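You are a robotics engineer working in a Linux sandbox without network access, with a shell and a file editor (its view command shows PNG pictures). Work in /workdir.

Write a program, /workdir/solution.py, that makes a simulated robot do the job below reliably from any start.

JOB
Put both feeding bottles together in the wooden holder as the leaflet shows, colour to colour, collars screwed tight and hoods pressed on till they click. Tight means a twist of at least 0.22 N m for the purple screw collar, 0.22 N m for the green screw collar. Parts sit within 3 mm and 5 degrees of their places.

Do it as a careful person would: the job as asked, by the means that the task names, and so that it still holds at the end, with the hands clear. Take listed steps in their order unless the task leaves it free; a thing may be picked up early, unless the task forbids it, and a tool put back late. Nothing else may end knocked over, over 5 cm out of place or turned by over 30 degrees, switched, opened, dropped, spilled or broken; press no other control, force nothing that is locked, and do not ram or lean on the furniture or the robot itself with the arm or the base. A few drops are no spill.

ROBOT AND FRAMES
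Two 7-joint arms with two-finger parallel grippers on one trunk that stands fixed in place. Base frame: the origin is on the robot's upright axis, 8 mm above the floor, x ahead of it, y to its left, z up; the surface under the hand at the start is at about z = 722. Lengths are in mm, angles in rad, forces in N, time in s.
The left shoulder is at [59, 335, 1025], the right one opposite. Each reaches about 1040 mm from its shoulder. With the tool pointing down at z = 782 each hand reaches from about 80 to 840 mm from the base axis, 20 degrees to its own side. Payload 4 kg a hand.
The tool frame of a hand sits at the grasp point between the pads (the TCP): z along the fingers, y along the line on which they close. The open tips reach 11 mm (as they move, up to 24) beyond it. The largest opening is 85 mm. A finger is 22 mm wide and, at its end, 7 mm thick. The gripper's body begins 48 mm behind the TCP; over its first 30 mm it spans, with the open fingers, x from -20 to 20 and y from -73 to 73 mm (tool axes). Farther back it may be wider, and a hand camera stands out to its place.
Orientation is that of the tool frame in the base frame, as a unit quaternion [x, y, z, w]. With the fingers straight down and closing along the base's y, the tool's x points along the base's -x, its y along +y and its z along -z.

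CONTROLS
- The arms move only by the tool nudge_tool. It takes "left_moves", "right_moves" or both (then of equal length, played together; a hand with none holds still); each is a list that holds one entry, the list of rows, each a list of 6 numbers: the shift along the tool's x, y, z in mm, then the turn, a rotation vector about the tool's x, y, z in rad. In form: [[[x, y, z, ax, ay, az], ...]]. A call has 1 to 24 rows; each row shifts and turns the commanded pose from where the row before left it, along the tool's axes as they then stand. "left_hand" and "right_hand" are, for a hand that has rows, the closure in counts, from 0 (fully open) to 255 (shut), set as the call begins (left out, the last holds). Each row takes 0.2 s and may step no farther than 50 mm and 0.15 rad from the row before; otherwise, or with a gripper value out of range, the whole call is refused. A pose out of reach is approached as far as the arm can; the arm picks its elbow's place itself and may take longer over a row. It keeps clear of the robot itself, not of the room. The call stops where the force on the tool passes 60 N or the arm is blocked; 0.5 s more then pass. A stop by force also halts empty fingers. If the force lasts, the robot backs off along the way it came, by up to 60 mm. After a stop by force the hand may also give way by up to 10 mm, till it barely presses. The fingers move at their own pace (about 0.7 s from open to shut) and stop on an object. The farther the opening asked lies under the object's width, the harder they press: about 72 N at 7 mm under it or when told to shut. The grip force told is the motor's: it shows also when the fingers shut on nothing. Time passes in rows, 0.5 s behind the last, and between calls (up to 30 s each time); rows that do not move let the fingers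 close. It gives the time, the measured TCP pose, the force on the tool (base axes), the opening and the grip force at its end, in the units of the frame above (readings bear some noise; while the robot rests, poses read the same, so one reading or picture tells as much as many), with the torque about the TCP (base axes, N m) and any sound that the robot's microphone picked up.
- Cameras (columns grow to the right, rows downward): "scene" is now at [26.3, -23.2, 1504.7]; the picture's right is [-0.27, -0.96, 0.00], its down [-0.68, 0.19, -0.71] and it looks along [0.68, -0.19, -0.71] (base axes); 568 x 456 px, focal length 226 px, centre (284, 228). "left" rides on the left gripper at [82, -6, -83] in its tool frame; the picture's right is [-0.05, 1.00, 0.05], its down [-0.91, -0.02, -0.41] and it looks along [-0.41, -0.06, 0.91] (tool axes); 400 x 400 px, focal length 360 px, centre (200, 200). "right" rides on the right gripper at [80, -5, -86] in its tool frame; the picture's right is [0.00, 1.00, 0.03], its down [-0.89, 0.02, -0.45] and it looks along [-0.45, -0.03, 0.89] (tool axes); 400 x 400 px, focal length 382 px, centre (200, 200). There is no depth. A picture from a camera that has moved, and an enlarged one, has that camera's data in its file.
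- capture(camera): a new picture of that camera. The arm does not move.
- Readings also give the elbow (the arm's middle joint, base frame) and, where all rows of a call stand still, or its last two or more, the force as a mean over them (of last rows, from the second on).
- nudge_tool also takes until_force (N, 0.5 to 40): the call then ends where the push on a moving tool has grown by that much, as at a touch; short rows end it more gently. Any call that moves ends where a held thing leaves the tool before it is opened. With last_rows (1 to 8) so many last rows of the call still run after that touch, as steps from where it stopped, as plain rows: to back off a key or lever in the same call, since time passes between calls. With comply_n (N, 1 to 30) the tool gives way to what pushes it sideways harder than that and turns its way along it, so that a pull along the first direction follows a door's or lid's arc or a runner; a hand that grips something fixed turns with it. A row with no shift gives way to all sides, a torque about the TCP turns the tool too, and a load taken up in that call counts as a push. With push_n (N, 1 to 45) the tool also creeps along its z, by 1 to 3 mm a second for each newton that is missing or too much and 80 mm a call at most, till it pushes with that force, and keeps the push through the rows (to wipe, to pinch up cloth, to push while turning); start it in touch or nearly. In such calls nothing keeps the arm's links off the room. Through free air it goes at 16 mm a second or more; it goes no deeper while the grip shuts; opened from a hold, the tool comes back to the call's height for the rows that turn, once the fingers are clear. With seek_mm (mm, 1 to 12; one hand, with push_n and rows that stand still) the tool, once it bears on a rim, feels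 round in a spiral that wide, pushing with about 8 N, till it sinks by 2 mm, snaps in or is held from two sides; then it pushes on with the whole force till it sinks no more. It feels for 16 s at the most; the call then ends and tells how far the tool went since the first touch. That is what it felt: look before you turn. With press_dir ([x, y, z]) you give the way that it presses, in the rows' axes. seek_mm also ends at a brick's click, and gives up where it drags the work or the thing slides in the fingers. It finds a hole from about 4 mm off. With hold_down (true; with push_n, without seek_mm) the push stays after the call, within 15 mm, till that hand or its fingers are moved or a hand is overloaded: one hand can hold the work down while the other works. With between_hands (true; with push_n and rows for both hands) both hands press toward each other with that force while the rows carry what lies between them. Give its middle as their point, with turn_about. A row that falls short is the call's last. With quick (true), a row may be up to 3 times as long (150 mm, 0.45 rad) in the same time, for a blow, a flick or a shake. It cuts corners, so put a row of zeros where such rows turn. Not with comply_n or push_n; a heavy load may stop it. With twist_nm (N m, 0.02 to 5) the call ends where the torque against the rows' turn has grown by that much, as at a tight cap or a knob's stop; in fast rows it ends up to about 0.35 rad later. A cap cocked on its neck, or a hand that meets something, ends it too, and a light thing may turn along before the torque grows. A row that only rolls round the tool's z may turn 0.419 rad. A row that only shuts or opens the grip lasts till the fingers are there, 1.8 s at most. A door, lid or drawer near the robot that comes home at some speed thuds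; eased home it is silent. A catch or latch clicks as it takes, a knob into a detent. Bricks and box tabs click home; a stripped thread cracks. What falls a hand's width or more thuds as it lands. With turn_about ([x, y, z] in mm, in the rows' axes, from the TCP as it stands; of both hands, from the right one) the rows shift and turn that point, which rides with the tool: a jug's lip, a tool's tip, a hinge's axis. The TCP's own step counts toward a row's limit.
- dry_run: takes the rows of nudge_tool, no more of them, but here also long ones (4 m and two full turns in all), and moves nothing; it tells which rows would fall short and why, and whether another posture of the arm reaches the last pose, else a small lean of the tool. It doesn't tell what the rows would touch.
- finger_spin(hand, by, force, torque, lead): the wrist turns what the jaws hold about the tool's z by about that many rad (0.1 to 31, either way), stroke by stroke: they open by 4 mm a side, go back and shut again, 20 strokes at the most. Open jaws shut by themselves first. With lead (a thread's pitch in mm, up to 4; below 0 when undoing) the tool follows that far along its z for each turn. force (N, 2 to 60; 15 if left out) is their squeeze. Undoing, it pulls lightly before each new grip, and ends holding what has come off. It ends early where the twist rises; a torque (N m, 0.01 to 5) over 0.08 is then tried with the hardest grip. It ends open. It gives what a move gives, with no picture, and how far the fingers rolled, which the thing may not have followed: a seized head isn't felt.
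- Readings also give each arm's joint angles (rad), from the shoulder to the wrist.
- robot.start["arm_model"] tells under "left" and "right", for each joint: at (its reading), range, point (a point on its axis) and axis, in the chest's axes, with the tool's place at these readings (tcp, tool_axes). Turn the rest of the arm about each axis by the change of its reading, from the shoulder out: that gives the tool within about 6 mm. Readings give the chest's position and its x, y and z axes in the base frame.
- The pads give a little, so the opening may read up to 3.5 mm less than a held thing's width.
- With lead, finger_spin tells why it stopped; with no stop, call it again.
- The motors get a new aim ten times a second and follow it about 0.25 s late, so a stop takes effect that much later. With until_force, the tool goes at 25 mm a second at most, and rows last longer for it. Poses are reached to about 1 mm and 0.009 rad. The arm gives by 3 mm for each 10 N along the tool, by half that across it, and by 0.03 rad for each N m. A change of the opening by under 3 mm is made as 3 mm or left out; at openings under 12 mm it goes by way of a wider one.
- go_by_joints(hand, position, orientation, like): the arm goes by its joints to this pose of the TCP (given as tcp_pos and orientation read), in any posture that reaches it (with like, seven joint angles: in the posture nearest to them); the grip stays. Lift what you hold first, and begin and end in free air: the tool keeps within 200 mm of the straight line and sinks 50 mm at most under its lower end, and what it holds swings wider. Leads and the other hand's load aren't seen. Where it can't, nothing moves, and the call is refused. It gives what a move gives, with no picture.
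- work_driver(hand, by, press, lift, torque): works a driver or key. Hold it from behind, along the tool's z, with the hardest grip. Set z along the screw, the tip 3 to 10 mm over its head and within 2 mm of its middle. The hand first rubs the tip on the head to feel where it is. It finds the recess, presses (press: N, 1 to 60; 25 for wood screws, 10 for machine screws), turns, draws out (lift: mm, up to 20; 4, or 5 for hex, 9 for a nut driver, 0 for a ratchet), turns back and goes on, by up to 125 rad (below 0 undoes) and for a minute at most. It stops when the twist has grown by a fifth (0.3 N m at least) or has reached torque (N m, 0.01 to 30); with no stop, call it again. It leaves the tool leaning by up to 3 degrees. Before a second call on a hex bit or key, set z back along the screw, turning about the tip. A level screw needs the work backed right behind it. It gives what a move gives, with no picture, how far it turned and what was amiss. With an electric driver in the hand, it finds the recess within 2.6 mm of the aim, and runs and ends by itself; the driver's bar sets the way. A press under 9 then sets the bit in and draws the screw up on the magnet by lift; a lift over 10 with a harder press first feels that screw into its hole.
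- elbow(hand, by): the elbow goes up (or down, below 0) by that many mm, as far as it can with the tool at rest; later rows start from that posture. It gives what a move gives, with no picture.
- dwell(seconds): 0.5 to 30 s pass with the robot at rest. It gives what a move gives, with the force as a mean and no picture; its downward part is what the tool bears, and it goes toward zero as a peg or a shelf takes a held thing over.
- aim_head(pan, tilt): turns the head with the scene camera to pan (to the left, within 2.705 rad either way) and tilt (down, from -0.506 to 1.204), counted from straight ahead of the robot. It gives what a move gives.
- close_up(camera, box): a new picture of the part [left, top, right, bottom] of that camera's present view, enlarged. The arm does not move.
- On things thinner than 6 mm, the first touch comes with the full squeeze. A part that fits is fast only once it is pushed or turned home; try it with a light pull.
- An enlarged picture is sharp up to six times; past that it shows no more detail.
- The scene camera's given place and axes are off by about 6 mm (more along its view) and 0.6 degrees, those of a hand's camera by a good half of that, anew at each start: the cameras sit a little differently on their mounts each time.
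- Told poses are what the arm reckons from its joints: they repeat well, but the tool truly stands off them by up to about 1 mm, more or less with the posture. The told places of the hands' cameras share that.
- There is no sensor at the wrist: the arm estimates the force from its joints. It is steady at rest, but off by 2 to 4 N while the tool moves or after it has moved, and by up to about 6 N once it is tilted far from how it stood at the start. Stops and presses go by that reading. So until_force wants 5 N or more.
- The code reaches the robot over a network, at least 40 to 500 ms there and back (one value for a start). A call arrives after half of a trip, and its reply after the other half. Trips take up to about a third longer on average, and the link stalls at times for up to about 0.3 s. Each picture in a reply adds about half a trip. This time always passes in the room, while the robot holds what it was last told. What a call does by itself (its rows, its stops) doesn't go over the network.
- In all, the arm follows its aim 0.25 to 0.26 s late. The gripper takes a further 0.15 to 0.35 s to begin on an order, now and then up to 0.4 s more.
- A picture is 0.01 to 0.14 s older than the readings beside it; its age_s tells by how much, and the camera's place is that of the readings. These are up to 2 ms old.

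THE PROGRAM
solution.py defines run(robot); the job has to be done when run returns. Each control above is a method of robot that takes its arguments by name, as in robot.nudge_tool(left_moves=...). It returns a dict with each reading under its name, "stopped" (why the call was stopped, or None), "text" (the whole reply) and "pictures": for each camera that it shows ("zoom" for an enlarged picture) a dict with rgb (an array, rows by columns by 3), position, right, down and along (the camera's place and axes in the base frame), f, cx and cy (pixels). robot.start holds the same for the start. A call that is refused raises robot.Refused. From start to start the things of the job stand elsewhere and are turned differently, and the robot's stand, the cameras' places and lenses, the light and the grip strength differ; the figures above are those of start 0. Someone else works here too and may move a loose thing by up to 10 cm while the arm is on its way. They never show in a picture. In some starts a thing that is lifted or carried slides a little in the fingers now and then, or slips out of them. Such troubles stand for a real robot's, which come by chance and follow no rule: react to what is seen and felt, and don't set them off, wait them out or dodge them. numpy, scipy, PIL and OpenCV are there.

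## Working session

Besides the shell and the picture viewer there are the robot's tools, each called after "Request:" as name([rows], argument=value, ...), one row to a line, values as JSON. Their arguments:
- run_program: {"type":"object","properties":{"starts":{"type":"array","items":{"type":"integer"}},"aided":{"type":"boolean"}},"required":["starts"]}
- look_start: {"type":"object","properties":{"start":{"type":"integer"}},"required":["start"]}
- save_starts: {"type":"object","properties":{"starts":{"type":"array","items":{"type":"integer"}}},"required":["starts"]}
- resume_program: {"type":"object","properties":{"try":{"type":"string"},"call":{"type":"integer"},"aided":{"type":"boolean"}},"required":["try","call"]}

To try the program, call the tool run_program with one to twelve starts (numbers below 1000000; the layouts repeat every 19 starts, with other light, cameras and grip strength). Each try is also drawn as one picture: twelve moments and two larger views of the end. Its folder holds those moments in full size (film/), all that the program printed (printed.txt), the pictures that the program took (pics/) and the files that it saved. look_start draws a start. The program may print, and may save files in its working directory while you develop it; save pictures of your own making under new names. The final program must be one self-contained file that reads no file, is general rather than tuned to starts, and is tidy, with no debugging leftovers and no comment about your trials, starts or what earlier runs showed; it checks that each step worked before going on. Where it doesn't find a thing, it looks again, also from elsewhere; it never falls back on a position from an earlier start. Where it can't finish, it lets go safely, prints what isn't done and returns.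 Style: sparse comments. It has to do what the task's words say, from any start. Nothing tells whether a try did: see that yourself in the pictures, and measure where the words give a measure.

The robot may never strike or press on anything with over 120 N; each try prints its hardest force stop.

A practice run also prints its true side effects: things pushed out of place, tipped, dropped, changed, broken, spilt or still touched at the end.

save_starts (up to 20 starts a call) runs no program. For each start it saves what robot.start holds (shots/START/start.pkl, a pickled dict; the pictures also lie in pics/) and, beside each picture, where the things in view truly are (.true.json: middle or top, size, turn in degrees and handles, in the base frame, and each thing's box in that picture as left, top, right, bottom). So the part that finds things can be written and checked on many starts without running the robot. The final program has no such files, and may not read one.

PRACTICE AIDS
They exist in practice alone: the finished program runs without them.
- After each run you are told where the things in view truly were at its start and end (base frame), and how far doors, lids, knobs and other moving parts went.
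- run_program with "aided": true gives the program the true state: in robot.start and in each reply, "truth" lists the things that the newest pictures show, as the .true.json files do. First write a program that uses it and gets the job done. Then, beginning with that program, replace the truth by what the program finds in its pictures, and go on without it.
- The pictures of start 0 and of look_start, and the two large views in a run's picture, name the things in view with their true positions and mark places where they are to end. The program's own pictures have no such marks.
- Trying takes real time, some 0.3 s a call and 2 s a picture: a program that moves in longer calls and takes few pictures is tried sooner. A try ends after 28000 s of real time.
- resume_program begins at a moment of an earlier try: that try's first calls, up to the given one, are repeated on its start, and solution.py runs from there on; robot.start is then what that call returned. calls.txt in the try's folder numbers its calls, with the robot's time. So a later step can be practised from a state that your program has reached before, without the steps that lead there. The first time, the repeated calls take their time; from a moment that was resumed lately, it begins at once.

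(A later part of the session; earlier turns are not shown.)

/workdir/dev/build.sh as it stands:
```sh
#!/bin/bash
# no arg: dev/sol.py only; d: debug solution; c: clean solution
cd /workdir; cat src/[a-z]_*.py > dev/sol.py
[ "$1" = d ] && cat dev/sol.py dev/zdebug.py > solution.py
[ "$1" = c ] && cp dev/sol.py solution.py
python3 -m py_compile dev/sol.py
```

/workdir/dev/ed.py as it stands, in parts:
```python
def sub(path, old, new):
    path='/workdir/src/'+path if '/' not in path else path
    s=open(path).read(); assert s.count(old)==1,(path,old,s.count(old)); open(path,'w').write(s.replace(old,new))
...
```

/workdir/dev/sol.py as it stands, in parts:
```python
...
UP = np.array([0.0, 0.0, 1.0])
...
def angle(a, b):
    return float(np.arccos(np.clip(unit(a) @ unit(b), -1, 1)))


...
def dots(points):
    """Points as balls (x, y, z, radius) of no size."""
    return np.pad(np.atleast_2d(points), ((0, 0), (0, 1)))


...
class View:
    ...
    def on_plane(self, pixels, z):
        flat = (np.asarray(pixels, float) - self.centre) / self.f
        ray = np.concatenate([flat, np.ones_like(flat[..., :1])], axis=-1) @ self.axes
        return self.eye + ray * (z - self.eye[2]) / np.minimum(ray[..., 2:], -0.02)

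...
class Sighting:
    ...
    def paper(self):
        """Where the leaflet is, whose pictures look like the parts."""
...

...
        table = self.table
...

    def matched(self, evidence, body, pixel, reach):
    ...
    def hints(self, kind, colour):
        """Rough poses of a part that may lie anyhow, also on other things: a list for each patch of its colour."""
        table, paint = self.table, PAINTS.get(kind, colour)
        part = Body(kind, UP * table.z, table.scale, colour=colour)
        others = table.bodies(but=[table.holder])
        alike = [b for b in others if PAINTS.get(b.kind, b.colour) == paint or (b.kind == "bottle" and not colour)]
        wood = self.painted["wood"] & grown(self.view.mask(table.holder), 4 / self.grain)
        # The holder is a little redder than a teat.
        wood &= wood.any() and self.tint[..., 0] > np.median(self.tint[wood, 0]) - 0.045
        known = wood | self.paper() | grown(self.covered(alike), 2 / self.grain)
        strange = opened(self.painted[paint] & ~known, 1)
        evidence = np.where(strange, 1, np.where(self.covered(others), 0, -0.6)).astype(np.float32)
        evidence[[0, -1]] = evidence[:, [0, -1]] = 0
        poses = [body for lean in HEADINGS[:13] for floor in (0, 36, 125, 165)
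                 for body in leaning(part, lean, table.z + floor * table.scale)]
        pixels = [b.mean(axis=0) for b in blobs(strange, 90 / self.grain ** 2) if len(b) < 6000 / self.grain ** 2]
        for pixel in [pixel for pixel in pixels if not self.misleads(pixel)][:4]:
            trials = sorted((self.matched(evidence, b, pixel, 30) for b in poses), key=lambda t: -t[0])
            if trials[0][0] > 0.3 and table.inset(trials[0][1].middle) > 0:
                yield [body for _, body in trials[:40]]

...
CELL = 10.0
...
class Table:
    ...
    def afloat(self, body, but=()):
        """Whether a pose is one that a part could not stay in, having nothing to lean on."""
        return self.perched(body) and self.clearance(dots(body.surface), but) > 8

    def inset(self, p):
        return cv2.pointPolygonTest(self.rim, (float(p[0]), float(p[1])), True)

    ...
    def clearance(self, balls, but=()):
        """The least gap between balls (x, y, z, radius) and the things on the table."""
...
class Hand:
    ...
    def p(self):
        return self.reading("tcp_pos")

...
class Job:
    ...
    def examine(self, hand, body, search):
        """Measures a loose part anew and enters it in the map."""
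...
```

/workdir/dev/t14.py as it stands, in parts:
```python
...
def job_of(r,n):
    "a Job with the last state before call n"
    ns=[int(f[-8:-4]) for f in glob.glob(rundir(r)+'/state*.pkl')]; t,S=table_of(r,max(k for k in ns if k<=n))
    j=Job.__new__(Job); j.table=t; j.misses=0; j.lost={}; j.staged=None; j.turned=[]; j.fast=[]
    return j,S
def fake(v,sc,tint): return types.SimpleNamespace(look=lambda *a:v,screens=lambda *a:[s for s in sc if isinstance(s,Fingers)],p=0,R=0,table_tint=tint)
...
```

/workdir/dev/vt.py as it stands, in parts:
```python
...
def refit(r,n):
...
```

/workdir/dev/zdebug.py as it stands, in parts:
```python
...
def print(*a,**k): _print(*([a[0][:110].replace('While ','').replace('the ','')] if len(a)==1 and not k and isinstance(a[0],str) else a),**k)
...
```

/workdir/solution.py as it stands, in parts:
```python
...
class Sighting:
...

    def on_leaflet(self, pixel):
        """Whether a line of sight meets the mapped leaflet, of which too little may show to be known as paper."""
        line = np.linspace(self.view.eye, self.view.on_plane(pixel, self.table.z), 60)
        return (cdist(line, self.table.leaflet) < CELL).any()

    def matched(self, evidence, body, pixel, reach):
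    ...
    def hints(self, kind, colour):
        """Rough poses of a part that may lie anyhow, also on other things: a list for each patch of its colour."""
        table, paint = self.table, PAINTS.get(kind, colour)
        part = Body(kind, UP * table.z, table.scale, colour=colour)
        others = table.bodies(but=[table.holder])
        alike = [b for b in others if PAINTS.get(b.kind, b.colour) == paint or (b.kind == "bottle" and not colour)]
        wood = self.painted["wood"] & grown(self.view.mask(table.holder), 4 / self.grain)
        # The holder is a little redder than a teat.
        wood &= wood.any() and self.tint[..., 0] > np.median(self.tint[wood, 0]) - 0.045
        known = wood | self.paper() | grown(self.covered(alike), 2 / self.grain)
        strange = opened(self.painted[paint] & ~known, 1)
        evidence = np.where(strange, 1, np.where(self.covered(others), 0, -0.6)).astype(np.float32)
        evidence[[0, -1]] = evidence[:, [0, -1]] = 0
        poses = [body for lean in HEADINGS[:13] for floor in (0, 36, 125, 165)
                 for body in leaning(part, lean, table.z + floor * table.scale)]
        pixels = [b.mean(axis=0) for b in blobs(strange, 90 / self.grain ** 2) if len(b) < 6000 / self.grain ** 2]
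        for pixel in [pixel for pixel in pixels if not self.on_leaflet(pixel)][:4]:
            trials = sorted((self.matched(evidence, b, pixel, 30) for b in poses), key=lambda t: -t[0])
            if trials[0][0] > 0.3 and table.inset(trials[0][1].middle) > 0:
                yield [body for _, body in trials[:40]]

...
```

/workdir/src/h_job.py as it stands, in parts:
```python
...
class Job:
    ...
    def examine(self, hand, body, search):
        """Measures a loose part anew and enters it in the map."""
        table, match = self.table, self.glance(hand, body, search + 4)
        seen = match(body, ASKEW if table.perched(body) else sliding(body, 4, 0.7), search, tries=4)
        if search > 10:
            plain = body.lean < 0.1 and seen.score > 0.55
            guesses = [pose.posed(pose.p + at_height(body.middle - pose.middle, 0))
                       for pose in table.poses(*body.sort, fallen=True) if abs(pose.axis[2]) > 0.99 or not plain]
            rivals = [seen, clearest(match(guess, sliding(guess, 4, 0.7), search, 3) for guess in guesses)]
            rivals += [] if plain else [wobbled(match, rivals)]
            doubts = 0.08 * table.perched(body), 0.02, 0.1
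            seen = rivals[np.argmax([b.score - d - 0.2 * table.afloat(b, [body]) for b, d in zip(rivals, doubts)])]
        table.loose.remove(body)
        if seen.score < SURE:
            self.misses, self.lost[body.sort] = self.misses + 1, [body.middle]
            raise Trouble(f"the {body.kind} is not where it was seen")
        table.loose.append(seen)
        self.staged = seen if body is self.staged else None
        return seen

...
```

View /workdir/dev/m.png

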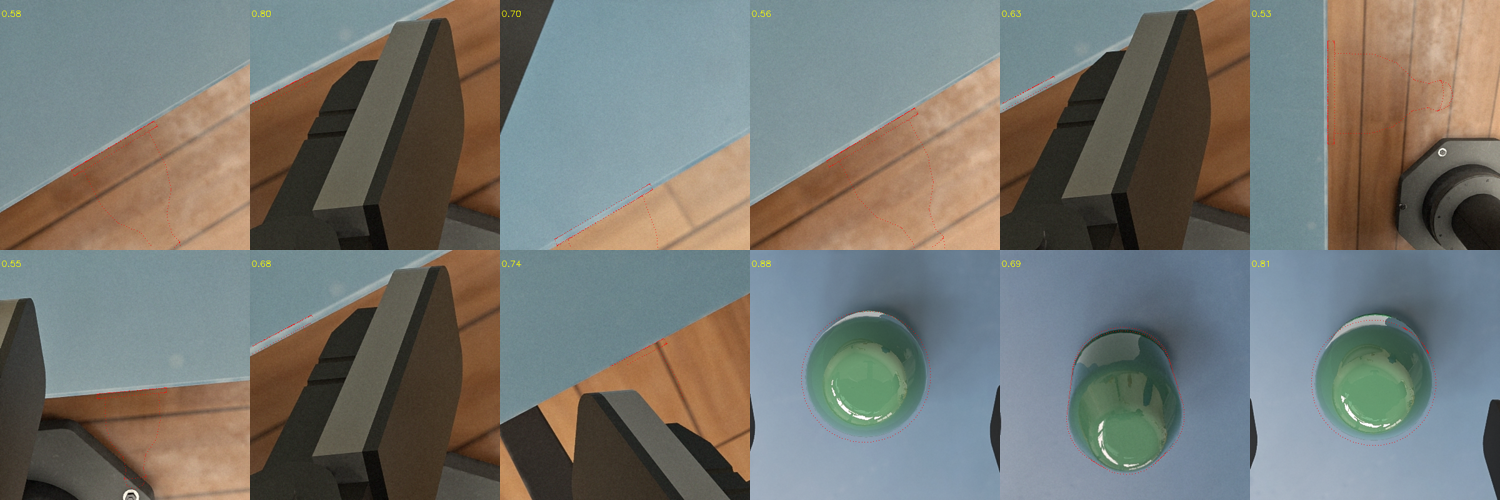

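```bash
cd /workdir && cat > /tmp/e.py <<'EOF'
from ed import *
sub('d_find.py','''    def on_leaflet(self, pixel):
        """Whether a line of sight meets the mapped leaflet, of which too little may show to be known as paper."""
        line = np.linspace(self.view.eye, self.view.on_plane(pixel, self.table.z), 60)
        return (cdist(line, self.table.leaflet) < CELL).any()
''','''    def misleads(self, pixel):
        """Whether, by the map, a pixel shows the leaflet or the floor, which have the colours of parts."""
        table = self.table
        line = np.linspace(self.view.eye, self.view.on_plane(pixel, table.z), 60)
        on_floor = table.inset(line[-1]) < 0 and table.clearance(dots(line)) > 25
        return on_floor or (cdist(line, table.leaflet) < CELL).any()
''')
sub('d_find.py','not self.on_leaflet(pixel)','not self.misleads(pixel)')
EOF
cd dev && grep -q misleads ../src/d_find.py || PYTHONPATH=. python3 /tmp/e.py; ./build.sh; grep -n "zip(far_first)" ../src/h_job.py; cat > /tmp/t.py <<'EOF'
from t14 import *
import sol
for n in (488,509):
    v,g,b,sc=refit('061_start412',n); j,S=job_of('061_start412',n); j.table.loose=[g]
    w0=sol.wobbled
    def w(match,bodies):
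        print([(round(b.score,2),round(b.lean,2),b.p.round(1)) for b in bodies], 'view angle',angle(v.eye-g.middle,UP)); return w0(match,bodies)
    sol.wobbled=w
    s=j.examine(fake(v,sc,S['tint'][1]),g,22); print(n,s.score,s.p,s.lean,j.table.afloat(s,[s])); sol.wobbled=w0
EOF
PYTHONPATH=. python3 /tmp/t.py; grep -h "fit hood" ../runs/0{49,51,61}*/log.txt | awk '{print $4}' | sort -n | head -12 | tr '\n' ' '
```

```text
739:            for colours in [far_first] if kind == "collar" else zip(far_first):
0.02 0.40 0.41 0.41 0.44 0.46 0.47 0.47 0.48 0.48 0.50 0.50 Traceback (most recent call last):
  File "/tmp/t.py", line 1, in <module>
    from t14 import *
  File "/workdir/dev/t14.py", line 1, in <module>
    from vt import *
  File "/workdir/dev/vt.py", line 1, in <module>
    from sol import *
  File "/workdir/dev/sol.py", line 12, in <module>
    import cv2
ModuleNotFoundError: No module named 'cv2'
```

```bash
cd /workdir/dev && cp /tmp/t.py t55.py && python3 t55.py; sed -n 60,197p ../src/c_fit.py
```

```text
[(0.54, 0.0, array([565.6, 291. , 735.7])), (0.44, 0.0, array([565.9, 290.5, 735.1]))] view angle 0.20767128310644134
488 0.8827104116756037 [562.61 282.81 742.17] 0.29615739475781916 True
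[(0.47, 0.05, array([565.5, 291.4, 736. ])), (0.48, 0.0, array([565.5, 290.8, 734.9]))] view angle 0.28284421965295575
509 0.8118168954043538 [564.75 285.33 740.01] 0.20802373326492932 True
        nx, ny = (normals[:, None, None, k].astype(np.float32) for k in (0, 1))
        across, along = dx * nx + dy * ny, dy * nx - dx * ny
        across, along = (np.sqrt(np.einsum("ijk,ijk->ij", d, d)) for d in (across, along))
        return np.maximum(across - 1.3 * along, 0)

    def mask(self, body, painted=False):
        mask = np.zeros(self.size[::-1], np.uint8)
        quads = body.world(body.shape.patches(painted))
        facing = np.cross(quads[:, 3] - quads[:, 1], quads[:, 2] - quads[:, 0])
        quads = quads[np.sum(facing * (self.eye - quads[:, 0]), axis=1) > 0]
        for quad in np.round(np.clip(self.project(quads), -4000, 4000) * 4).astype(np.int32):
            cv2.fillConvexPoly(mask, quad, 1, shift=2)
        return mask > 0


def image_normals(view, points, tangents):
    return unit(view.project(points + tangents * 0.1) - view.project(points))[:, ::-1] * [1, -1]


def outline(view, body, screens=(), spacing=4.0):
    """A body's visible edges: points in space, their pixels and their normals in the picture."""
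    gap = np.clip(spacing * view.mm_per_pixel(body.middle), 0.9, 5.0)
    points, tangents = body.edges(view.eye, gap)
    keep = view.shows(view.project(points))
    for screen in screens:
        keep &= ~screen.hides(points, view.eye)
    points, tangents = points[keep], tangents[keep]
    return points, view.project(points), image_normals(view, points, tangents)


def share_shown(view, body, screens):
    points = body.edges(view.eye, 5.0)[0]
    seen = view.shows(view.project(points), 10)
    for screen in screens:
        seen &= ~screen.hides(points, view.eye)
    return seen.sum() / max(len(seen), 1)


def nearest_edges(view, pixels, normals, reach):
    """For each pixel, the offset along its normal of the likeliest edge, and how clear that is (0 to 1)."""
    offsets = np.arange(-np.ceil(reach) - 0.5, np.ceil(reach) + 0.6, 0.5)
    c = view.contrast(pixels[:, None] + normals[:, None] * offsets[:, None], normals)
    before, here, after = c[:, :-2], c[:, 1:-1], c[:, 2:]
    clear = here ** 2 / (here ** 2 + 6) * ((here >= before) & (here > after))
    k = np.argmax(clear * here ** 0.15 * np.exp(-(offsets[1:-1] / reach) ** 2), axis=1)
    a, b, d, clear = (v[np.arange(len(k)), k] for v in (before, here, after, clear))
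    return offsets[k + 1] + 0.25 * np.clip((a - d) / (a - 2 * b + d - 1e-6), -1, 1), clear


def slide(view, body, screens, reach, rank):
    """The shift in pixels, up to `reach` mm, that lays an outline best (rank 0) or next best on the picture's edges."""
    small = view.shrunk(view.mm_per_pixel(body.middle) / max(0.3, reach / 26))
    _, pixels, normals = outline(small, body, screens, 3.0)
    if len(pixels) < 10:
        return np.zeros(2)
    n = int(np.ceil(reach / small.mm_per_pixel(body.middle)))
    shifts = np.mgrid[-n:n + 1, -n:n + 1].reshape(2, -1).T
    shifts = shifts[np.hypot(*shifts.T) <= n]
    skip = len(pixels) // 160 + 1
    c = small.contrast(pixels[::skip, None] + shifts, normals[::skip])
    score = (c / (c + 5)).mean(axis=0) * (1 - 0.1 * (np.hypot(*shifts.T) / n) ** 2)
    for _ in range(rank):
        score[np.hypot(*(shifts - shifts[np.argmax(score)]).T) < 3.5] = 0
    return shifts[np.argmax(score)] * view.f / small.f


def freedom(shift, tilt=(0, 0, 0), R=np.eye(3)):
    """How far a fit may move a body: expected errors along and about the columns of R."""
    return np.kron(np.eye(2), R) * np.array([*shift, *tilt], float)


def along_sight(view, body, floor):
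    """The shift along the line of sight that brings a body to within a millimetre of resting on a level."""
    sight, off = body.middle - view.eye, floor - body.bottom
    return sight * (off - np.clip(off, -1, 1)) / min(sight[2], -0.5 * length(sight))


def clearest(bodies):
    return max(bodies, key=lambda body: body.score)


def fit(view, guess, free, screens=(), search=0.0, reach=2.0, pivot=None, rank=0):
    """The body near `guess` whose outline matches the picture; its score is the share that does."""
    pivot = guess.middle if pivot is None else pivot

    def posed(x):
        d = free @ x
        R = turn(d[3:])
        return guess.posed(pivot + d[:3] + R @ (guess.p - pivot), R @ guess.R)

    def flow(points, x):
        arm = points - pivot - (free @ x)[:3]
        moves = free[:3].T[:, None] + np.cross(free[3:].T[:, None], arm)
        return (view.project(points + moves * 1e-3) - view.project(points)) * 1e3

    x = np.zeros(6)
    if search:
        J = flow(guess.middle[None], x)[:, 0].T
        x = J.T @ np.linalg.solve(J @ J.T + 0.01 * np.eye(2), slide(view, guess, screens, search, rank))
    fine = view.mm_per_pixel(guess.middle)
    tolerance = max(0.22, 0.9 * fine)
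    for span in np.geomspace(max(reach, 2.5 * fine, search / 16), 2 * tolerance, 6):
        points, pixels, normals = outline(view, posed(x), screens)
        if len(points) < 12:
            return posed(x)
        offset, clear = nearest_edges(view, pixels, normals, span / fine)
        J = (flow(points, x) * normals).sum(axis=2).T * fine
        step = np.zeros(6)
        for spread in (span, span / 2, span / 3):
            w = clear / (1 + ((offset * fine - J @ step) / spread) ** 2) ** 2
            w *= min(1, 60 / len(w)) / tolerance ** 2
            step = np.linalg.solve((J.T * w) @ J + np.eye(6), (J.T * w) @ offset * fine - x)
        x = x + step
    body, matched = posed(x), clear * np.exp(-0.5 * ((offset * fine - J @ step) / tolerance) ** 2)
    crowding = (cdist(pixels, pixels) < 1.5 / fine).sum(axis=1)
    body.score, body.evidence = float(matched.mean()), float(np.sum((matched - 0.35) / crowding))
    return body


def fit_held(view, guess, fingers):
    """Fits a body that may have slid or swung between the pads, trying poses at random till one is clear."""
    R, dice = fingers.R, np.random.default_rng(0)
    pivot, free = fingers.p + R[:, 2] * (fingers.tip - 7), freedom((2, 0.8, 2), (0.015, 0.05, 0), R)
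    best = fit(view, guess, free, [fingers], reach=1.5, pivot=pivot)
    for k, enough in enumerate(np.linspace(0.62, 0.5, 500)):
        if best.score > enough:
            break
        start, spread = (guess, min(1, k / 60)) if k % 2 else (best, 0.5)
        *shift, tilt = dice.normal(size=4) * [7, 1.5, 7, 0.35] * spread * dice.uniform(0.3, 1)
        trial = start.posed(start.p + R @ shift).turned(turn(R[:, 1] * tilt), pivot)
        trial = fit(view, trial, 1.5 * free, [fingers], 5 * (k % 3 == 0), 3, pivot)
        best = max(best, trial, key=lambda body: body.score - 0.008 * min(10, length(body.p - guess.p)))
    # A tube's head alone matches just as well with the shaft swung out of sight behind it.
    for tilts in [np.linspace(-0.4, 0.4, 17), np.linspace(-0.06, 0.06, 7)] * (best.kind == "tube"):
        swung = [best.turned(turn(R[:, 1] * tilt), best.top) for tilt in tilts]
        swung = [fit(view, trial, free, [fingers], reach=0.6, pivot=pivot) for trial in swung]
        best = max(best, *swung, key=lambda body: body.evidence)
    return best
```

```bash
cd /workdir && cat > /tmp/e.py <<'EOF'
from ed import *
sub('h_job.py','''            seen = rivals[np.argmax([b.score - d - 0.2 * table.afloat(b, [body]) for b, d in zip(rivals, doubts)])]
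''','''            merits = [(b.score - d) * (0.55 if table.afloat(b, [body]) else 1) for b, d in zip(rivals, doubts)]
            seen = rivals[np.argmax(merits)]
''')
EOF
cd dev && PYTHONPATH=. python3 /tmp/e.py && ./build.sh && python3 t55.py | grep -v view; cd ..; dev/tr 061_start416 6 2 | cut -c1-150; dev/tr 061_start419 4 1 | cut -c1-150;  dev/tr 061_start421 4 2 | cut -c1-150 | tail -5
```

```text
488 0.5411145062492941 [565.61 291.04 735.72] 0.0018341445139902106 False
509 0.47310819443139057 [565.47 291.44 735.95] 0.046379712012467614 False
207 fit tube 0.88 p [662.45 117.96 741.48] moved [-0.65 0.4 -0.37] lean 0.000 ERR 
211 lower -> short -0.4 off [-0.27 -0.6 ] F [0.4 0.5 -1.6]
212 fit tube 0.87 p [662.38 117.8 741.22] moved [-0.08 -0.18 -0.27] lean 0.001 ERR 
216 grip -> right asked 7.5 got 14.5 F 95
217 t=440 put_on right purple
219 > go_by_joints right stopped (right hand): the held thing left the tool; the commanded pose thud, thud [697.7, -64.3, 1012.2] [0.6, -3.6, -1.5]
219 TROUBLE in put_on the right hand was stopped on its way: stopped (right hand): the held thing left the tool; the commanded pose is now the measure
525 fit hood 0.80 p [605.03 346.12 723.18] moved [-0.19 0.1 -0.18] lean 0.001 ERR 
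528 grip -> left asked 38.3 got 41.5 F 24
529 t=1072 set_down left hood/green[520. 0. 724.1]^0.00 R
530 > go_by_joints left stopped (left hand): the held thing left the tool; the commanded pose [518.7, 0.1, 798.6] [0.8, -0.2, -0.8]
530 TROUBLE in set_down the left hand was stopped on its way: stopped (left hand): the held thing left the tool; the commanded pose is now the measure
545 fit hood 0.61 p [475.93 55.6 729.42] moved [1.82 -0.07 -0.63] lean 0.001 ERR 
549 lower -> short 0.1 off [0.05 -0.28] F [0.8 0.3 -1. ]
550 fit hood 0.68 p [475.52 55. 729.1 ] moved [-0.41 -0.6 -0.31] lean 0.000 ERR 
553 grip -> right asked 44.8 got 47.6 F 11
554 TROUBLE in pick the hood did not come up with the hand
```

```bash
cd /workdir && awk '$1>=553 && $1<=572' runs/061_start421/log.txt | cut -c1-200 | head -12; awk '$1>=530 && $1<=545' runs/061_start419/log.txt | cut -c1-230 | head -10;  awk '$1<=75' runs/061_start416/log.txt | cut -c1-150 | tail -22 | head -14
```

```text
553    grip -> right asked 44.8 got 47.6 F 11
554 TROUBLE in pick the hood did not come up with the hand
554 t=1030 recover True
555    grip -> right asked 64.7 got 64.5 F 0
558    grip -> left asked 82.1 got 81.9 F 0
565    read_overview -> holder/[ 539.6 -209.9  730.1]^0.00:0.00 stand/[779.4 165.3 729.6]^0.00:0.87 hood/purple[474.4  55.6 730. ]^0.00:0.62
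565 t=1040 add hood purple
565 t=1040 pick right hood/purple[474.4  55.6 730. ]^0.00 0.79 0
566    grip -> right asked 71.8 got 72.3 F 0
569    fit hood 0.64 (first 0.64 of 6) p [476.14  55.42 729.53] moved [ 1.7  -0.16 -0.5 ] lean 0.001 ERR 
571    lower -> short -0.5 off [0.34 0.01] F [ 0.9 -0.5  0.1]
572    fit hood 0.68 (first 0.68 of 4) p [476.23  55.3  729.98] moved [ 0.09 -0.12  0.45] lean 0.001 ERR 
530    > go_by_joints left stopped (left hand): the held thing left the tool; the commanded pose    [518.7, 0.1, 798.6] [0.8, -0.2, -0.8]
530 TROUBLE in set_down the left hand was stopped on its way: stopped (left hand): the held thing left the tool; the commanded pose is now the measured one
530 t=1075 recover True
531    grip -> right asked 69.7 got 70.1 F 0
532    grip -> left asked 52.9 got 52.1 F 0
540    read_overview -> holder/[ 652.3 -223.8  724.1]^0.00:0.00 stand/[769.9 184.5 723.7]^0.00:0.89 hood/purple[656.2   0.  724.1]^0.00:0.65 hood/green[519.9   1.4 724.2]^0.00:0.60
540 t=1083 add hood green
540 t=1083 pick right hood/green[519.9   1.4 724.2]^0.00 0.52 0
541    grip -> right asked 65.3 got 64.8 F 0
543    fit hood 0.62 (first 0.62 of 6) p [521.06   0.72 723.2 ] moved [ 1.13 -0.68 -0.95] lean 0.002 ERR 
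52    screwing -> (21.68 (left 5.24 1.05 0.26) (0.79 1.40))
52    screwing -> (1.02 (right 0.13 0 1.57) (5.50 1.40))
52    screwing -> (1.97 (right 0.65 0 1.57) (6.02 1.40))
52    screwing -> (1.04 (right 0.13 0 1.57) (5.50 1.40))
52    screwing -> (25.61 (right 1.44 0 3.14) None)
52    screwing -> (1.02 (right 0.13 0 1.57) (5.50 1.40))
52    screwing -> (3.15 (right 1.44 0 3.14) (5.89 1.55))
52    screwing -> (1.04 (right 0.13 0 1.57) (5.50 1.40))
52    screwing -> (26.50 (right 1.05 0.30 2.09) None)
52    screwing -> (1.54 (right 0.65 0 1.57) (6.02 1.40))
52    screwing -> (2.12 (right 0.65 0 1.57) (6.02 1.40))
52    holder_place -> (holder/[ 681.6 -307.   736. ]^0.00 (right -1.57 0))
53    grip -> right asked 61.3 got 61.2 F 0
55    fit holder 0.79 (first 0.79 of 4) p [ 712.18 -338.01  735.32] moved [ 0.54 -0.3  -0.72] lean 0.001 ERR 
```

```bash
cd /workdir && dev/build.sh d && awk 'length>120' dev/sol.py
```

```text
(no output)
```

Request:
run_program(starts=[422,423,424,425,426,427,428,429,430,431,432,433])

```text
start 422: the program ran to its end; ended at 1367 s after 656 calls; force stops 0; side effects: fb insert1 on the floor; fb tube1 on the floor; fb teat1 on the floor; picture: runs/066_start422/film.png
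truly, at the start (base frame, mm): bottle holder middle [688.0, -16.0, 756.0], turned 12.0 degrees; purple feeding bottle middle [550.0, 350.0, 797.0], turned 112.0 degrees; vent insert middle [776.0, 202.0, 748.0], turned 18.0 degrees; vent tube middle [668.0, 181.0, 792.0], turned -78.0 degrees; latex teat middle [715.0, 343.0, 760.0], turned 41.0 degrees; green feeding bottle middle [619.0, -260.0, 797.0], turned 9.0 degrees; vent insert middle [669.0, -153.0, 748.0], turned 37.0 degrees; vent tube middle [703.0, 147.0, 792.0], turned -9.0 degrees; latex teat middle [576.0, 250.0, 760.0], turned -83.0 degrees; purple screw collar middle [639.0, -371.0, 747.0], turned -122.0 degrees; purple bottle hood middle [515.0, -193.0, 764.0], turned 128.0 degrees; green screw collar middle [488.0, 103.0, 747.0], turned -151.0 degrees; green bottle hood middle [721.0, -267.0, 764.0], turned -157.0 degrees; tube stand middle [685.0, 164.0, 756.0], turned -44.0 degrees
truly, at the end (base frame, mm): bottle holder middle [687.0, 18.0, 756.0], turned -2.0 degrees; purple feeding bottle middle [736.0, 16.0, 807.0], turned 20.0 degrees; vent insert middle [736.0, 17.0, 868.0], turned 20.0 degrees; vent tube middle [736.0, 18.0, 839.0], turned -100.0 degrees; latex teat middle [735.0, 16.0, 891.0], turned -9.0 degrees; green feeding bottle middle [638.0, 20.0, 807.0], turned 43.0 degrees; vent insert middle [-50.0, -534.0, 24.0], turned 25.0 degrees; vent tube middle [-41.0, -559.0, 30.0], turned 57.0 degrees; latex teat middle [-58.0, -513.0, 19.0], turned -163.0 degrees; purple screw collar middle [639.0, -371.0, 747.0], turned -122.0 degrees; purple bottle hood middle [515.0, -193.0, 764.0], turned 128.0 degrees; green screw collar middle [488.0, 103.0, 747.0], turned -151.0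 degrees; green bottle hood middle [721.0, -267.0, 764.0], turned -157.0 degrees
fastening teat of green bottle: teat has left its seat
placing teat of green bottle: teat is not where it was seen
fastening teat of green bottle: teat is not where it was
placing teat of green bottle: fingers missed teat
placing teat of green bottle: fingers missed teat
fastening teat of green bottle: teat is not where it was
placing teat of green bottle: teat is not where it was seen
placing teat of green bottle: teat is out of reach
fastening teat of green bottle: teat is not where it was
placing teat of green bottle: teat is not where it was seen
placing teat of green bottle: teat is out of reach
fastening teat of green bottle: teat is not where it was
placing teat of green bottle: teat is out of reach
fastening teat of green bottle: teat is not where it was
placing teat of green bottle: teat is not where it was seen
placing teat of green bottle: teat is not where it was seen
Not done: placing teat of green bottle, fastening teat of green bottle, placing purple col
real 1471 cpu 333

start 423: the program ran to its end; ended at 1140 s after 605 calls; force stops 0; side effects: none; picture: runs/066_start423/film.png
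truly, at the start (base frame, mm): bottle holder middle [577.0, -165.0, 755.0], turned -96.0 degrees; purple feeding bottle middle [826.0, 186.0, 795.0], turned 74.0 degrees; vent insert middle [541.0, 45.0, 747.0], turned -25.0 degrees; vent tube middle [713.0, 236.0, 791.0], turned 14.0 degrees; latex teat middle [511.0, 92.0, 760.0], turned -84.0 degrees; green feeding bottle middle [436.0, -475.0, 795.0], turned -138.0 degrees; vent insert middle [451.0, -297.0, 747.0], turned 121.0 degrees; vent tube middle [725.0, 191.0, 791.0], turned 168.0 degrees; latex teat middle [608.0, -297.0, 760.0], turned 142.0 degrees; purple screw collar middle [578.0, 255.0, 747.0], turned -128.0 degrees; purple bottle hood middle [724.0, 75.0, 763.0], turned 81.0 degrees; green screw collar middle [448.0, -129.0, 747.0], turned 115.0 degrees; green bottle hood middle [533.0, -429.0, 763.0], turned -18.0 degrees; tube stand middle [719.0, 213.0, 755.0], turned -76.0 degrees; leaflet middle [829.0, -216.0, 867.0], turned -79.0 degrees
truly, at the end (base frame, mm): bottle holder middle [576.0, -164.0, 755.0], turned -96.0 degrees; purple feeding bottle middle [581.0, -117.0, 805.0], turned 40.0 degrees; vent insert middle [580.0, -117.0, 864.0], turned -90.0 degrees; vent tube middle [580.0, -116.0, 836.0], turned -5.0 degrees; latex teat middle [581.0, -117.0, 885.0], turned -122.0 degrees; green feeding bottle middle [573.0, -211.0, 805.0], turned -97.0 degrees; vent tube middle [573.0, -210.0, 836.0], turned 136.0 degrees; purple screw collar middle [581.0, -117.0, 860.0], turned -162.0 degrees; purple bottle hood middle [581.0, -117.0, 887.0], turned 51.0 degrees; green screw collar middle [573.0, -211.0, 860.0], turned 112.0 degrees; green bottle hood middle [573.0, -211.0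, 887.0], turned 11.0 degrees
placing green collar: collar is not where it was seen
Both bottles are put together.
real 1749 cpu 79

start 424: the program ran to its end; ended at 1105 s after 615 calls; force stops 0; side effects: none; picture: runs/066_start424/film.png
truly, at the start (base frame, mm): bottle holder middle [605.0, -58.0, 740.0], turned -171.0 degrees; purple feeding bottle middle [504.0, 461.0, 784.0], turned -8.0 degrees; vent insert middle [463.0, 113.0, 732.0], turned 160.0 degrees; vent tube middle [629.0, 451.0, 779.0], turned -43.0 degrees; latex teat middle [616.0, 135.0, 745.0], turned 94.0 degrees; green feeding bottle middle [569.0, -302.0, 784.0], turned 152.0 degrees; vent insert middle [653.0, -181.0, 732.0], turned -28.0 degrees; vent tube middle [628.0, 399.0, 779.0], turned 32.0 degrees; latex teat middle [718.0, -238.0, 745.0], turned 155.0 degrees; purple screw collar middle [491.0, 260.0, 731.0], turned -28.0 degrees; purple bottle hood middle [619.0, 268.0, 749.0], turned -35.0 degrees; green screw collar middle [636.0, -315.0, 731.0], turned -73.0 degrees; green bottle hood middle [686.0, 264.0, 749.0], turned 60.0 degrees; tube stand middle [628.0, 425.0, 740.0], turned -91.0 degrees
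truly, at the end (base frame, mm): bottle holder middle [605.0, -59.0, 740.0], turned -171.0 degrees; purple feeding bottle middle [656.0, -50.0, 795.0], turned -54.0 degrees; vent tube middle [656.0, -50.0, 829.0], turned -125.0 degrees; latex teat middle [656.0, -50.0, 884.0], turned 72.0 degrees; green feeding bottle middle [554.0, -66.0, 795.0], turned -177.0 degrees; vent tube middle [554.0, -66.0, 829.0], turned -13.0 degrees; purple screw collar middle [656.0, -50.0, 855.0], turned 57.0 degrees; purple bottle hood middle [656.0, -50.0, 886.0], turned -62.0 degrees; green screw collar middle [554.0, -66.0, 855.0], turned 74.0 degrees; green bottle hood middle [554.0, -66.0, 886.0], turned 15.0 degrees; tube stand middle [628.0, 425.0, 740.0], turned -92.0 degrees
placing insert of purple bottle: insert is not where it was seen
Both bottles are put together.
real 1740 cpu 102

start 425: the program ran to its end; ended at 1347 s after 771 calls; force stops 0; side effects: none; picture: runs/066_start425/film.png
truly, at the start (base frame, mm): bottle holder middle [710.0, -29.0, 748.0], turned 74.0 degrees; purple feeding bottle middle [620.0, -274.0, 792.0], turned -118.0 degrees; vent insert middle [652.0, -529.0, 739.0], turned 89.0 degrees; vent tube middle [703.0, 216.0, 787.0], turned 163.0 degrees; latex teat middle [538.0, -273.0, 753.0], turned -83.0 degrees; green feeding bottle middle [874.0, 155.0, 792.0], turned -2.0 degrees; vent insert middle [525.0, -404.0, 739.0], turned -24.0 degrees; vent tube middle [698.0, 164.0, 787.0], turned 150.0 degrees; latex teat middle [482.0, -205.0, 753.0], turned -178.0 degrees; purple screw collar middle [791.0, -218.0, 739.0], turned -127.0 degrees; purple bottle hood middle [623.0, 65.0, 757.0], turned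 -27.0 degrees; green screw collar middle [530.0, 162.0, 739.0], turned 133.0 degrees; green bottle hood middle [486.0, -522.0, 757.0], turned -72.0 degrees; tube stand middle [700.0, 190.0, 748.0], turned -95.0 degrees
truly, at the end (base frame, mm): bottle holder middle [709.0, -28.0, 748.0], turned 76.0 degrees; purple feeding bottle middle [722.0, 23.0, 803.0], turned -77.0 degrees; latex teat middle [722.0, 23.0, 893.0], turned -85.0 degrees; green feeding bottle middle [696.0, -79.0, 803.0], turned -2.0 degrees; latex teat middle [697.0, -79.0, 893.0], turned 93.0 degrees; purple screw collar middle [722.0, 23.0, 864.0], turned 95.0 degrees; purple bottle hood middle [722.0, 23.0, 895.0], turned -14.0 degrees; green screw collar middle [696.0, -79.0, 864.0], turned -52.0 degrees; green bottle hood middle [696.0, -79.0, 895.0], turned 18.0 degrees
fastening teat of purple bottle: teat has left its seat
placing green collar: collar is not where it was seen
Both bottles are put together.
real 2092 cpu 144

start 426: the program ran to its end; ended at 1219 s after 665 calls; force stops 0; side effects: none; picture: runs/066_start426/film.png
truly, at the start (base frame, mm): bottle holder middle [632.0, -6.0, 747.0], turned 167.0 degrees; purple feeding bottle middle [555.0, 95.0, 787.0], turned 70.0 degrees; vent insert middle [578.0, 287.0, 739.0], turned -62.0 degrees; vent tube middle [689.0, 383.0, 782.0], turned 2.0 degrees; latex teat middle [871.0, -347.0, 751.0], turned 46.0 degrees; green feeding bottle middle [645.0, 142.0, 787.0], turned 67.0 degrees; vent insert middle [612.0, -296.0, 739.0], turned -1.0 degrees; vent tube middle [691.0, 336.0, 782.0], turned -28.0 degrees; latex teat middle [475.0, 71.0, 751.0], turned 131.0 degrees; purple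 screw collar middle [537.0, 359.0, 739.0], turned 53.0 degrees; purple bottle hood middle [932.0, -222.0, 755.0], turned -163.0 degrees; green screw collar middle [485.0, -190.0, 739.0], turned 168.0 degrees; green bottle hood middle [679.0, 266.0, 755.0], turned 137.0 degrees; tube stand middle [690.0, 359.0, 747.0], turned -88.0 degrees
truly, at the end (base frame, mm): bottle holder middle [633.0, -6.0, 747.0], turned 167.0 degrees; purple feeding bottle middle [588.0, 4.0, 796.0], turned 68.0 degrees; vent insert middle [588.0, 4.0, 855.0], turned -94.0 degrees; vent tube middle [588.0, 4.0, 827.0], turned -65.0 degrees; green feeding bottle middle [679.0, -16.0, 796.0], turned 48.0 degrees; vent tube middle [678.0, -16.0, 827.0], turned -98.0 degrees; latex teat middle [588.0, 4.0, 876.0], turned 110.0 degrees; purple screw collar middle [588.0, 4.0, 851.0], turned -102.0 degrees; purple bottle hood middle [588.0, 4.0, 878.0], turned -118.0 degrees; green screw collar middle [679.0, -16.0, 851.0], turned 57.0 degrees; green bottle hood middle [679.0, -16.0, 878.0], turned 163.0 degrees
placing purple hood: collar is not where it was
Both bottles are put together.
real 2158 cpu 96

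start 427: the program ran to its end; ended at 1340 s after 698 calls; force stops 0; side effects: none; picture: runs/066_start427/film.png
truly, at the start (base frame, mm): bottle holder middle [506.0, -63.0, 742.0], turned -52.0 degrees; purple feeding bottle middle [657.0, 346.0, 783.0], turned -138.0 degrees; vent insert middle [387.0, -43.0, 735.0], turned 40.0 degrees; vent tube middle [580.0, 199.0, 778.0], turned 103.0 degrees; latex teat middle [501.0, -330.0, 747.0], turned 170.0 degrees; green feeding bottle middle [415.0, -198.0, 783.0], turned -176.0 degrees; vent insert middle [785.0, -312.0, 735.0], turned -178.0 degrees; vent tube middle [568.0, 153.0, 778.0], turned -131.0 degrees; latex teat middle [543.0, -488.0, 747.0], turned 12.0 degrees; purple screw collar middle [464.0, 114.0, 734.0], turned 14.0 degrees; purple bottle hood middle [402.0, 344.0, 751.0], turned 75.0 degrees; green screw collar middle [411.0, 185.0, 734.0], turned -129.0 degrees; green bottle hood middle [343.0, 227.0, 751.0], turned 61.0 degrees; tube stand middle [574.0, 176.0, 742.0], turned -105.0 degrees; leaflet middle [742.0, -8.0, 863.0], turned -97.0 degrees; round vase middle [932.0, 370.0, 828.0], turned -136.0 degrees
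truly, at the end (base frame, mm): bottle holder middle [506.0, -63.0, 742.0], turned -53.0 degrees; purple feeding bottle middle [479.0, -25.0, 792.0], turned 176.0 degrees; vent tube middle [478.0, -26.0, 824.0], turned -1.0 degrees; green feeding bottle middle [535.0, -101.0, 792.0], turned 167.0 degrees; vent tube middle [535.0, -101.0, 824.0], turned -129.0 degrees; purple bottle hood middle [479.0, -25.0, 876.0], turned 45.0 degrees; green screw collar middle [535.0, -101.0, 848.0], turned 6.0 degrees; green bottle hood middle [535.0, -101.0, 876.0], turned 68.0 degrees
placing teat of green bottle: teat did not come up with hand
placing teat of purple bottle: teat did not come up with hand
placing green hood: hood is not in its seat
Both bottles are put together.
real 2019 cpu 124

start 428: the program ran to its end; ended at 1479 s after 742 calls; force stops 0; side effects: none; picture: runs/066_start428/film.png
truly, at the start (base frame, mm): bottle holder middle [668.0, -182.0, 747.0], turned 154.0 degrees; purple feeding bottle middle [568.0, -313.0, 789.0], turned -99.0 degrees; vent insert middle [582.0, -474.0, 739.0], turned -118.0 degrees; vent tube middle [701.0, 233.0, 784.0], turned -43.0 degrees; latex teat middle [739.0, -447.0, 752.0], turned -102.0 degrees; green feeding bottle middle [828.0, -235.0, 789.0], turned 159.0 degrees; vent insert middle [624.0, -368.0, 739.0], turned -4.0 degrees; vent tube middle [677.0, 189.0, 784.0], turned -55.0 degrees; latex teat middle [731.0, 109.0, 752.0], turned -13.0 degrees; purple screw collar middle [609.0, -61.0, 738.0], turned 44.0 degrees; purple bottle hood middle [780.0, -19.0, 756.0], turned 68.0 degrees; green screw collar middle [774.0, 247.0, 738.0], turned -12.0 degrees; green bottle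 hood middle [602.0, -552.0, 756.0], turned -142.0 degrees; tube stand middle [689.0, 211.0, 747.0], turned -118.0 degrees
truly, at the end (base frame, mm): bottle holder middle [670.0, -182.0, 747.0], turned 154.0 degrees; purple feeding bottle middle [625.0, -159.0, 799.0], turned -86.0 degrees; vent tube middle [625.0, -160.0, 832.0], turned -69.0 degrees; green feeding bottle middle [715.0, -204.0, 799.0], turned -173.0 degrees; vent tube middle [715.0, -205.0, 832.0], turned -79.0 degrees; latex teat middle [625.0, -159.0, 885.0], turned -43.0 degrees; purple screw collar middle [625.0, -159.0, 858.0], turned 123.0 degrees; purple bottle hood middle [625.0, -159.0, 887.0], turned 60.0 degrees; green screw collar middle [715.0, -204.0, 858.0], turned 48.0 degrees; green bottle hood middle [715.0, -204.0, 887.0], turned 105.0 degrees
placing green hood: hood did not come up with hand
placing green hood: hood did not come up with hand
placing purple hood: hood did not come up with hand
Both bottles are put together.
real 2537 cpu 125

start 429: the program ran to its end; ended at 1051 s after 585 calls; force stops 0; side effects: none; picture: runs/066_start429/film.png
truly, at the start (base frame, mm): bottle holder middle [615.0, -67.0, 750.0], turned -169.0 degrees; purple feeding bottle middle [525.0, -372.0, 795.0], turned -16.0 degrees; vent insert middle [586.0, 253.0, 742.0], turned 130.0 degrees; vent tube middle [729.0, 265.0, 790.0], turned -178.0 degrees; latex teat middle [777.0, 9.0, 756.0], turned 52.0 degrees; green feeding bottle middle [611.0, 194.0, 795.0], turned 50.0 degrees; vent insert middle [742.0, -400.0, 742.0], turned 139.0 degrees; vent tube middle [702.0, 220.0, 790.0], turned -17.0 degrees; purple screw collar middle [751.0, 139.0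, 742.0], turned 26.0 degrees; purple bottle hood middle [539.0, 132.0, 760.0], turned 62.0 degrees; green screw collar middle [566.0, -453.0, 742.0], turned -79.0 degrees; green bottle hood middle [693.0, -299.0, 760.0], turned -170.0 degrees; tube stand middle [716.0, 242.0, 750.0], turned -120.0 degrees
truly, at the end (base frame, mm): bottle holder middle [615.0, -66.0, 750.0], turned -169.0 degrees; purple feeding bottle middle [666.0, -55.0, 805.0], turned 10.0 degrees; vent insert middle [667.0, -55.0, 871.0], turned 109.0 degrees; vent tube middle [667.0, -56.0, 840.0], turned 135.0 degrees; latex teat middle [564.0, -74.0, 895.0], turned 17.0 degrees; green feeding bottle middle [565.0, -75.0, 805.0], turned 19.0 degrees; vent tube middle [564.0, -74.0, 840.0], turned -39.0 degrees; purple screw collar middle [666.0, -55.0, 866.0], turned 15.0 degrees; purple bottle hood middle [666.0, -55.0, 897.0], turned 45.0 degrees; green bottle hood middle [565.0, -75.0, 897.0], turned -138.0 degrees
Both bottles are put together.
real 1630 cpu 69

start 430: the program ran to its end; ended at 1164 s after 575 calls; force stops 0; side effects: none; picture: runs/066_start430/film.png
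truly, at the start (base frame, mm): bottle holder middle [621.0, -92.0, 757.0], turned 24.0 degrees; purple feeding bottle middle [639.0, -196.0, 802.0], turned 111.0 degrees; vent insert middle [459.0, 353.0, 748.0], turned -122.0 degrees; vent tube middle [669.0, 253.0, 796.0], turned -159.0 degrees; latex teat middle [673.0, 407.0, 762.0], turned -141.0 degrees; green feeding bottle middle [455.0, 153.0, 802.0], turned -32.0 degrees; vent insert middle [701.0, -465.0, 748.0], turned -66.0 degrees; vent tube middle [683.0, 203.0, 796.0], turned 102.0 degrees; latex teat middle [538.0, -259.0, 762.0], turned 156.0 degrees; purple screw collar middle [616.0, 85.0, 748.0], turned -17.0 degrees; purple bottle hood middle [549.0, 257.0, 766.0], turned -119.0 degrees; green screw collar middle [737.0, -519.0, 748.0], turned -9.0 degrees; green bottle hood middle [739.0, -249.0, 766.0], turned 47.0 degrees; tube stand middle [676.0, 228.0, 757.0], turned -74.0 degrees
truly, at the end (base frame, mm): bottle holder middle [622.0, -94.0, 757.0], turned 23.0 degrees; purple feeding bottle middle [670.0, -73.0, 812.0], turned 124.0 degrees; vent insert middle [671.0, -73.0, 878.0], turned -154.0 degrees; vent tube middle [670.0, -74.0, 847.0], turned 179.0 degrees; latex teat middle [670.0, -73.0, 902.0], turned -175.0 degrees; green feeding bottle middle [574.0, -115.0, 812.0], turned -53.0 degrees; vent tube middle [575.0, -116.0, 847.0], turned 72.0 degrees; purple screw collar middle [670.0, -73.0, 874.0], turned -16.0 degrees; purple bottle hood middle [670.0, -73.0, 904.0], turned -135.0 degrees; green screw collar middle [574.0, -115.0, 874.0], turned 34.0 degrees; green bottle hood middle [574.0, -115.0, 904.0], turned 75.0 degrees
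placing teat of green bottle: teat is not where it was seen
Both bottles are put together.
real 1772 cpu 78

start 431: the program ran to its end; ended at 1194 s after 599 calls; force stops 0; side effects: none; picture: runs/066_start431/film.png
truly, at the start (base frame, mm): bottle holder middle [673.0, -92.0, 756.0], turned 86.0 degrees; purple feeding bottle middle [563.0, -220.0, 801.0], turned 100.0 degrees; vent insert middle [500.0, -120.0, 747.0], turned -109.0 degrees; vent tube middle [698.0, 215.0, 796.0], turned -123.0 degrees; latex teat middle [532.0, -349.0, 761.0], turned -129.0 degrees; green feeding bottle middle [685.0, 72.0, 801.0], turned -151.0 degrees; vent insert middle [633.0, -437.0, 747.0], turned 57.0 degrees; vent tube middle [679.0, 165.0, 796.0], turned 72.0 degrees; latex teat middle [447.0, -186.0, 761.0], turned -108.0 degrees; purple screw collar middle [833.0, 175.0, 747.0], turned -138.0 degrees; purple bottle hood middle [686.0, -313.0, 765.0], turned -155.0 degrees; green screw collar middle [579.0, -504.0, 747.0], turned -152.0 degrees; green bottle hood middle [566.0, 291.0, 765.0], turned -77.0 degrees; tube stand middle [689.0, 190.0, 756.0], turned -111.0 degrees
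truly, at the end (base frame, mm): bottle holder middle [674.0, -93.0, 756.0], turned 86.0 degrees; purple feeding bottle middle [677.0, -40.0, 812.0], turned 117.0 degrees; vent tube middle [677.0, -40.0, 847.0], turned 169.0 degrees; green feeding bottle middle [671.0, -146.0, 812.0], turned -61.0 degrees; vent tube middle [671.0, -146.0, 846.0], turned 35.0 degrees; purple screw collar middle [677.0, -40.0, 873.0], turned -112.0 degrees; purple bottle hood middle [677.0, -40.0, 904.0], turned -155.0 degrees; green screw collar middle [671.0, -146.0, 873.0], turned -76.0 degrees; green bottle hood middle [671.0, -146.0, 904.0], turned -107.0 degrees
placing green bottle: right hand was stopped on its way
Both bottles are put together.
real 1745 cpu 97

start 432: the program ran to its end; ended at 1173 s after 659 calls; force stops 0; side effects: none; picture: runs/066_start432/film.png
truly, at the start (base frame, mm): bottle holder middle [594.0, -240.0, 739.0], turned 176.0 degrees; purple feeding bottle middle [649.0, -37.0, 782.0], turned -151.0 degrees; vent insert middle [569.0, 366.0, 732.0], turned -130.0 degrees; vent tube middle [624.0, 184.0, 777.0], turned 20.0 degrees; latex teat middle [698.0, -340.0, 744.0], turned -135.0 degrees; green feeding bottle middle [764.0, -245.0, 782.0], turned -179.0 degrees; vent insert middle [512.0, -386.0, 732.0], turned 18.0 degrees; vent tube middle [615.0, 135.0, 777.0], turned 102.0 degrees; latex teat middle [484.0, -91.0, 744.0], turned -55.0 degrees; purple screw collar middle [663.0, -528.0, 731.0], turned -156.0 degrees; purple bottle hood middle [773.0, -106.0, 748.0], turned 174.0 degrees; green screw collar middle [583.0, 254.0, 731.0], turned -128.0 degrees; green bottle hood middle [792.0, 214.0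, 748.0], turned 8.0 degrees; tube stand middle [620.0, 159.0, 739.0], turned -100.0 degrees
truly, at the end (base frame, mm): bottle holder middle [596.0, -240.0, 739.0], turned 176.0 degrees; purple feeding bottle middle [547.0, -237.0, 791.0], turned -168.0 degrees; vent tube middle [547.0, -238.0, 824.0], turned -18.0 degrees; green feeding bottle middle [644.0, -243.0, 791.0], turned -167.0 degrees; vent tube middle [644.0, -243.0, 824.0], turned 66.0 degrees; latex teat middle [547.0, -238.0, 876.0], turned -71.0 degrees; purple screw collar middle [547.0, -237.0, 849.0], turned 157.0 degrees; purple bottle hood middle [547.0, -237.0, 878.0], turned 178.0 degrees; green screw collar middle [644.0, -243.0, 849.0], turned 138.0 degrees; green bottle hood middle [644.0, -243.0, 878.0], turned -23.0 degrees
Both bottles are put together.
real 1875 cpu 81

start 433: the program ran to its end; ended at 1026 s after 535 calls; force stops 0; side effects: none; picture: runs/066_start433/film.png
truly, at the start (base frame, mm): bottle holder middle [685.0, -212.0, 752.0], turned -8.0 degrees; purple feeding bottle middle [730.0, -390.0, 798.0], turned -89.0 degrees; vent insert middle [570.0, 210.0, 744.0], turned -151.0 degrees; vent tube middle [702.0, 287.0, 793.0], turned 114.0 degrees; latex teat middle [498.0, -48.0, 758.0], turned -61.0 degrees; green feeding bottle middle [680.0, 33.0, 798.0], turned -33.0 degrees; vent insert middle [546.0, -552.0, 744.0], turned 8.0 degrees; vent tube middle [736.0, 246.0, 793.0], turned -141.0 degrees; latex teat middle [488.0, 251.0, 758.0], turned -15.0 degrees; purple screw collar middle [520.0, -239.0, 743.0], turned -150.0 degrees; purple bottle hood middle [721.0, -519.0, 762.0], turned -130.0 degrees; green screw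 collar middle [494.0, -496.0, 743.0], turned -63.0 degrees; green bottle hood middle [575.0, -409.0, 762.0], turned 121.0 degrees
truly, at the end (base frame, mm): bottle holder middle [685.0, -212.0, 752.0], turned -8.0 degrees; purple feeding bottle middle [633.0, -205.0, 808.0], turned -72.0 degrees; vent insert middle [633.0, -205.0, 876.0], turned 180.0 degrees; vent tube middle [634.0, -206.0, 844.0], turned 57.0 degrees; latex teat middle [823.0, -203.0, 758.0], turned -139.0 degrees; green feeding bottle middle [738.0, -219.0, 808.0], turned -14.0 degrees; latex teat middle [739.0, -219.0, 900.0], turned -101.0 degrees; purple screw collar middle [520.0, -239.0, 743.0], turned -150.0 degrees; purple bottle hood middle [721.0, -519.0, 762.0], turned -130.0 degrees; green screw collar middle [494.0, -496.0, 743.0], turned -63.0 degrees; green bottle hood middle [575.0, -409.0, 762.0], turned 121.0 degrees
placing teat of green bottle: teat is not where it was seen
fastening teat of green bottle: teat has left its seat
placing teat of purple bottle: teat is not where it was seen
placing teat of purple bottle: teat is out of reach
placing teat of purple bottle: teat is out of reach
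placing teat of purple bottle: teat is out of reach
placing teat of purple bottle: teat is out of reach
placing teat of purple bottle: teat is out of reach
placing teat of purple bottle: teat is out of reach
placing teat of purple bottle: teat is out of reach
placing teat of purple bottle: teat is out of reach
placing teat of purple bottle: teat is out of reach
Not done: placing teat of purple bottle, fastening teat of purple bottle, placing green co
real 1215 cpu 326
```

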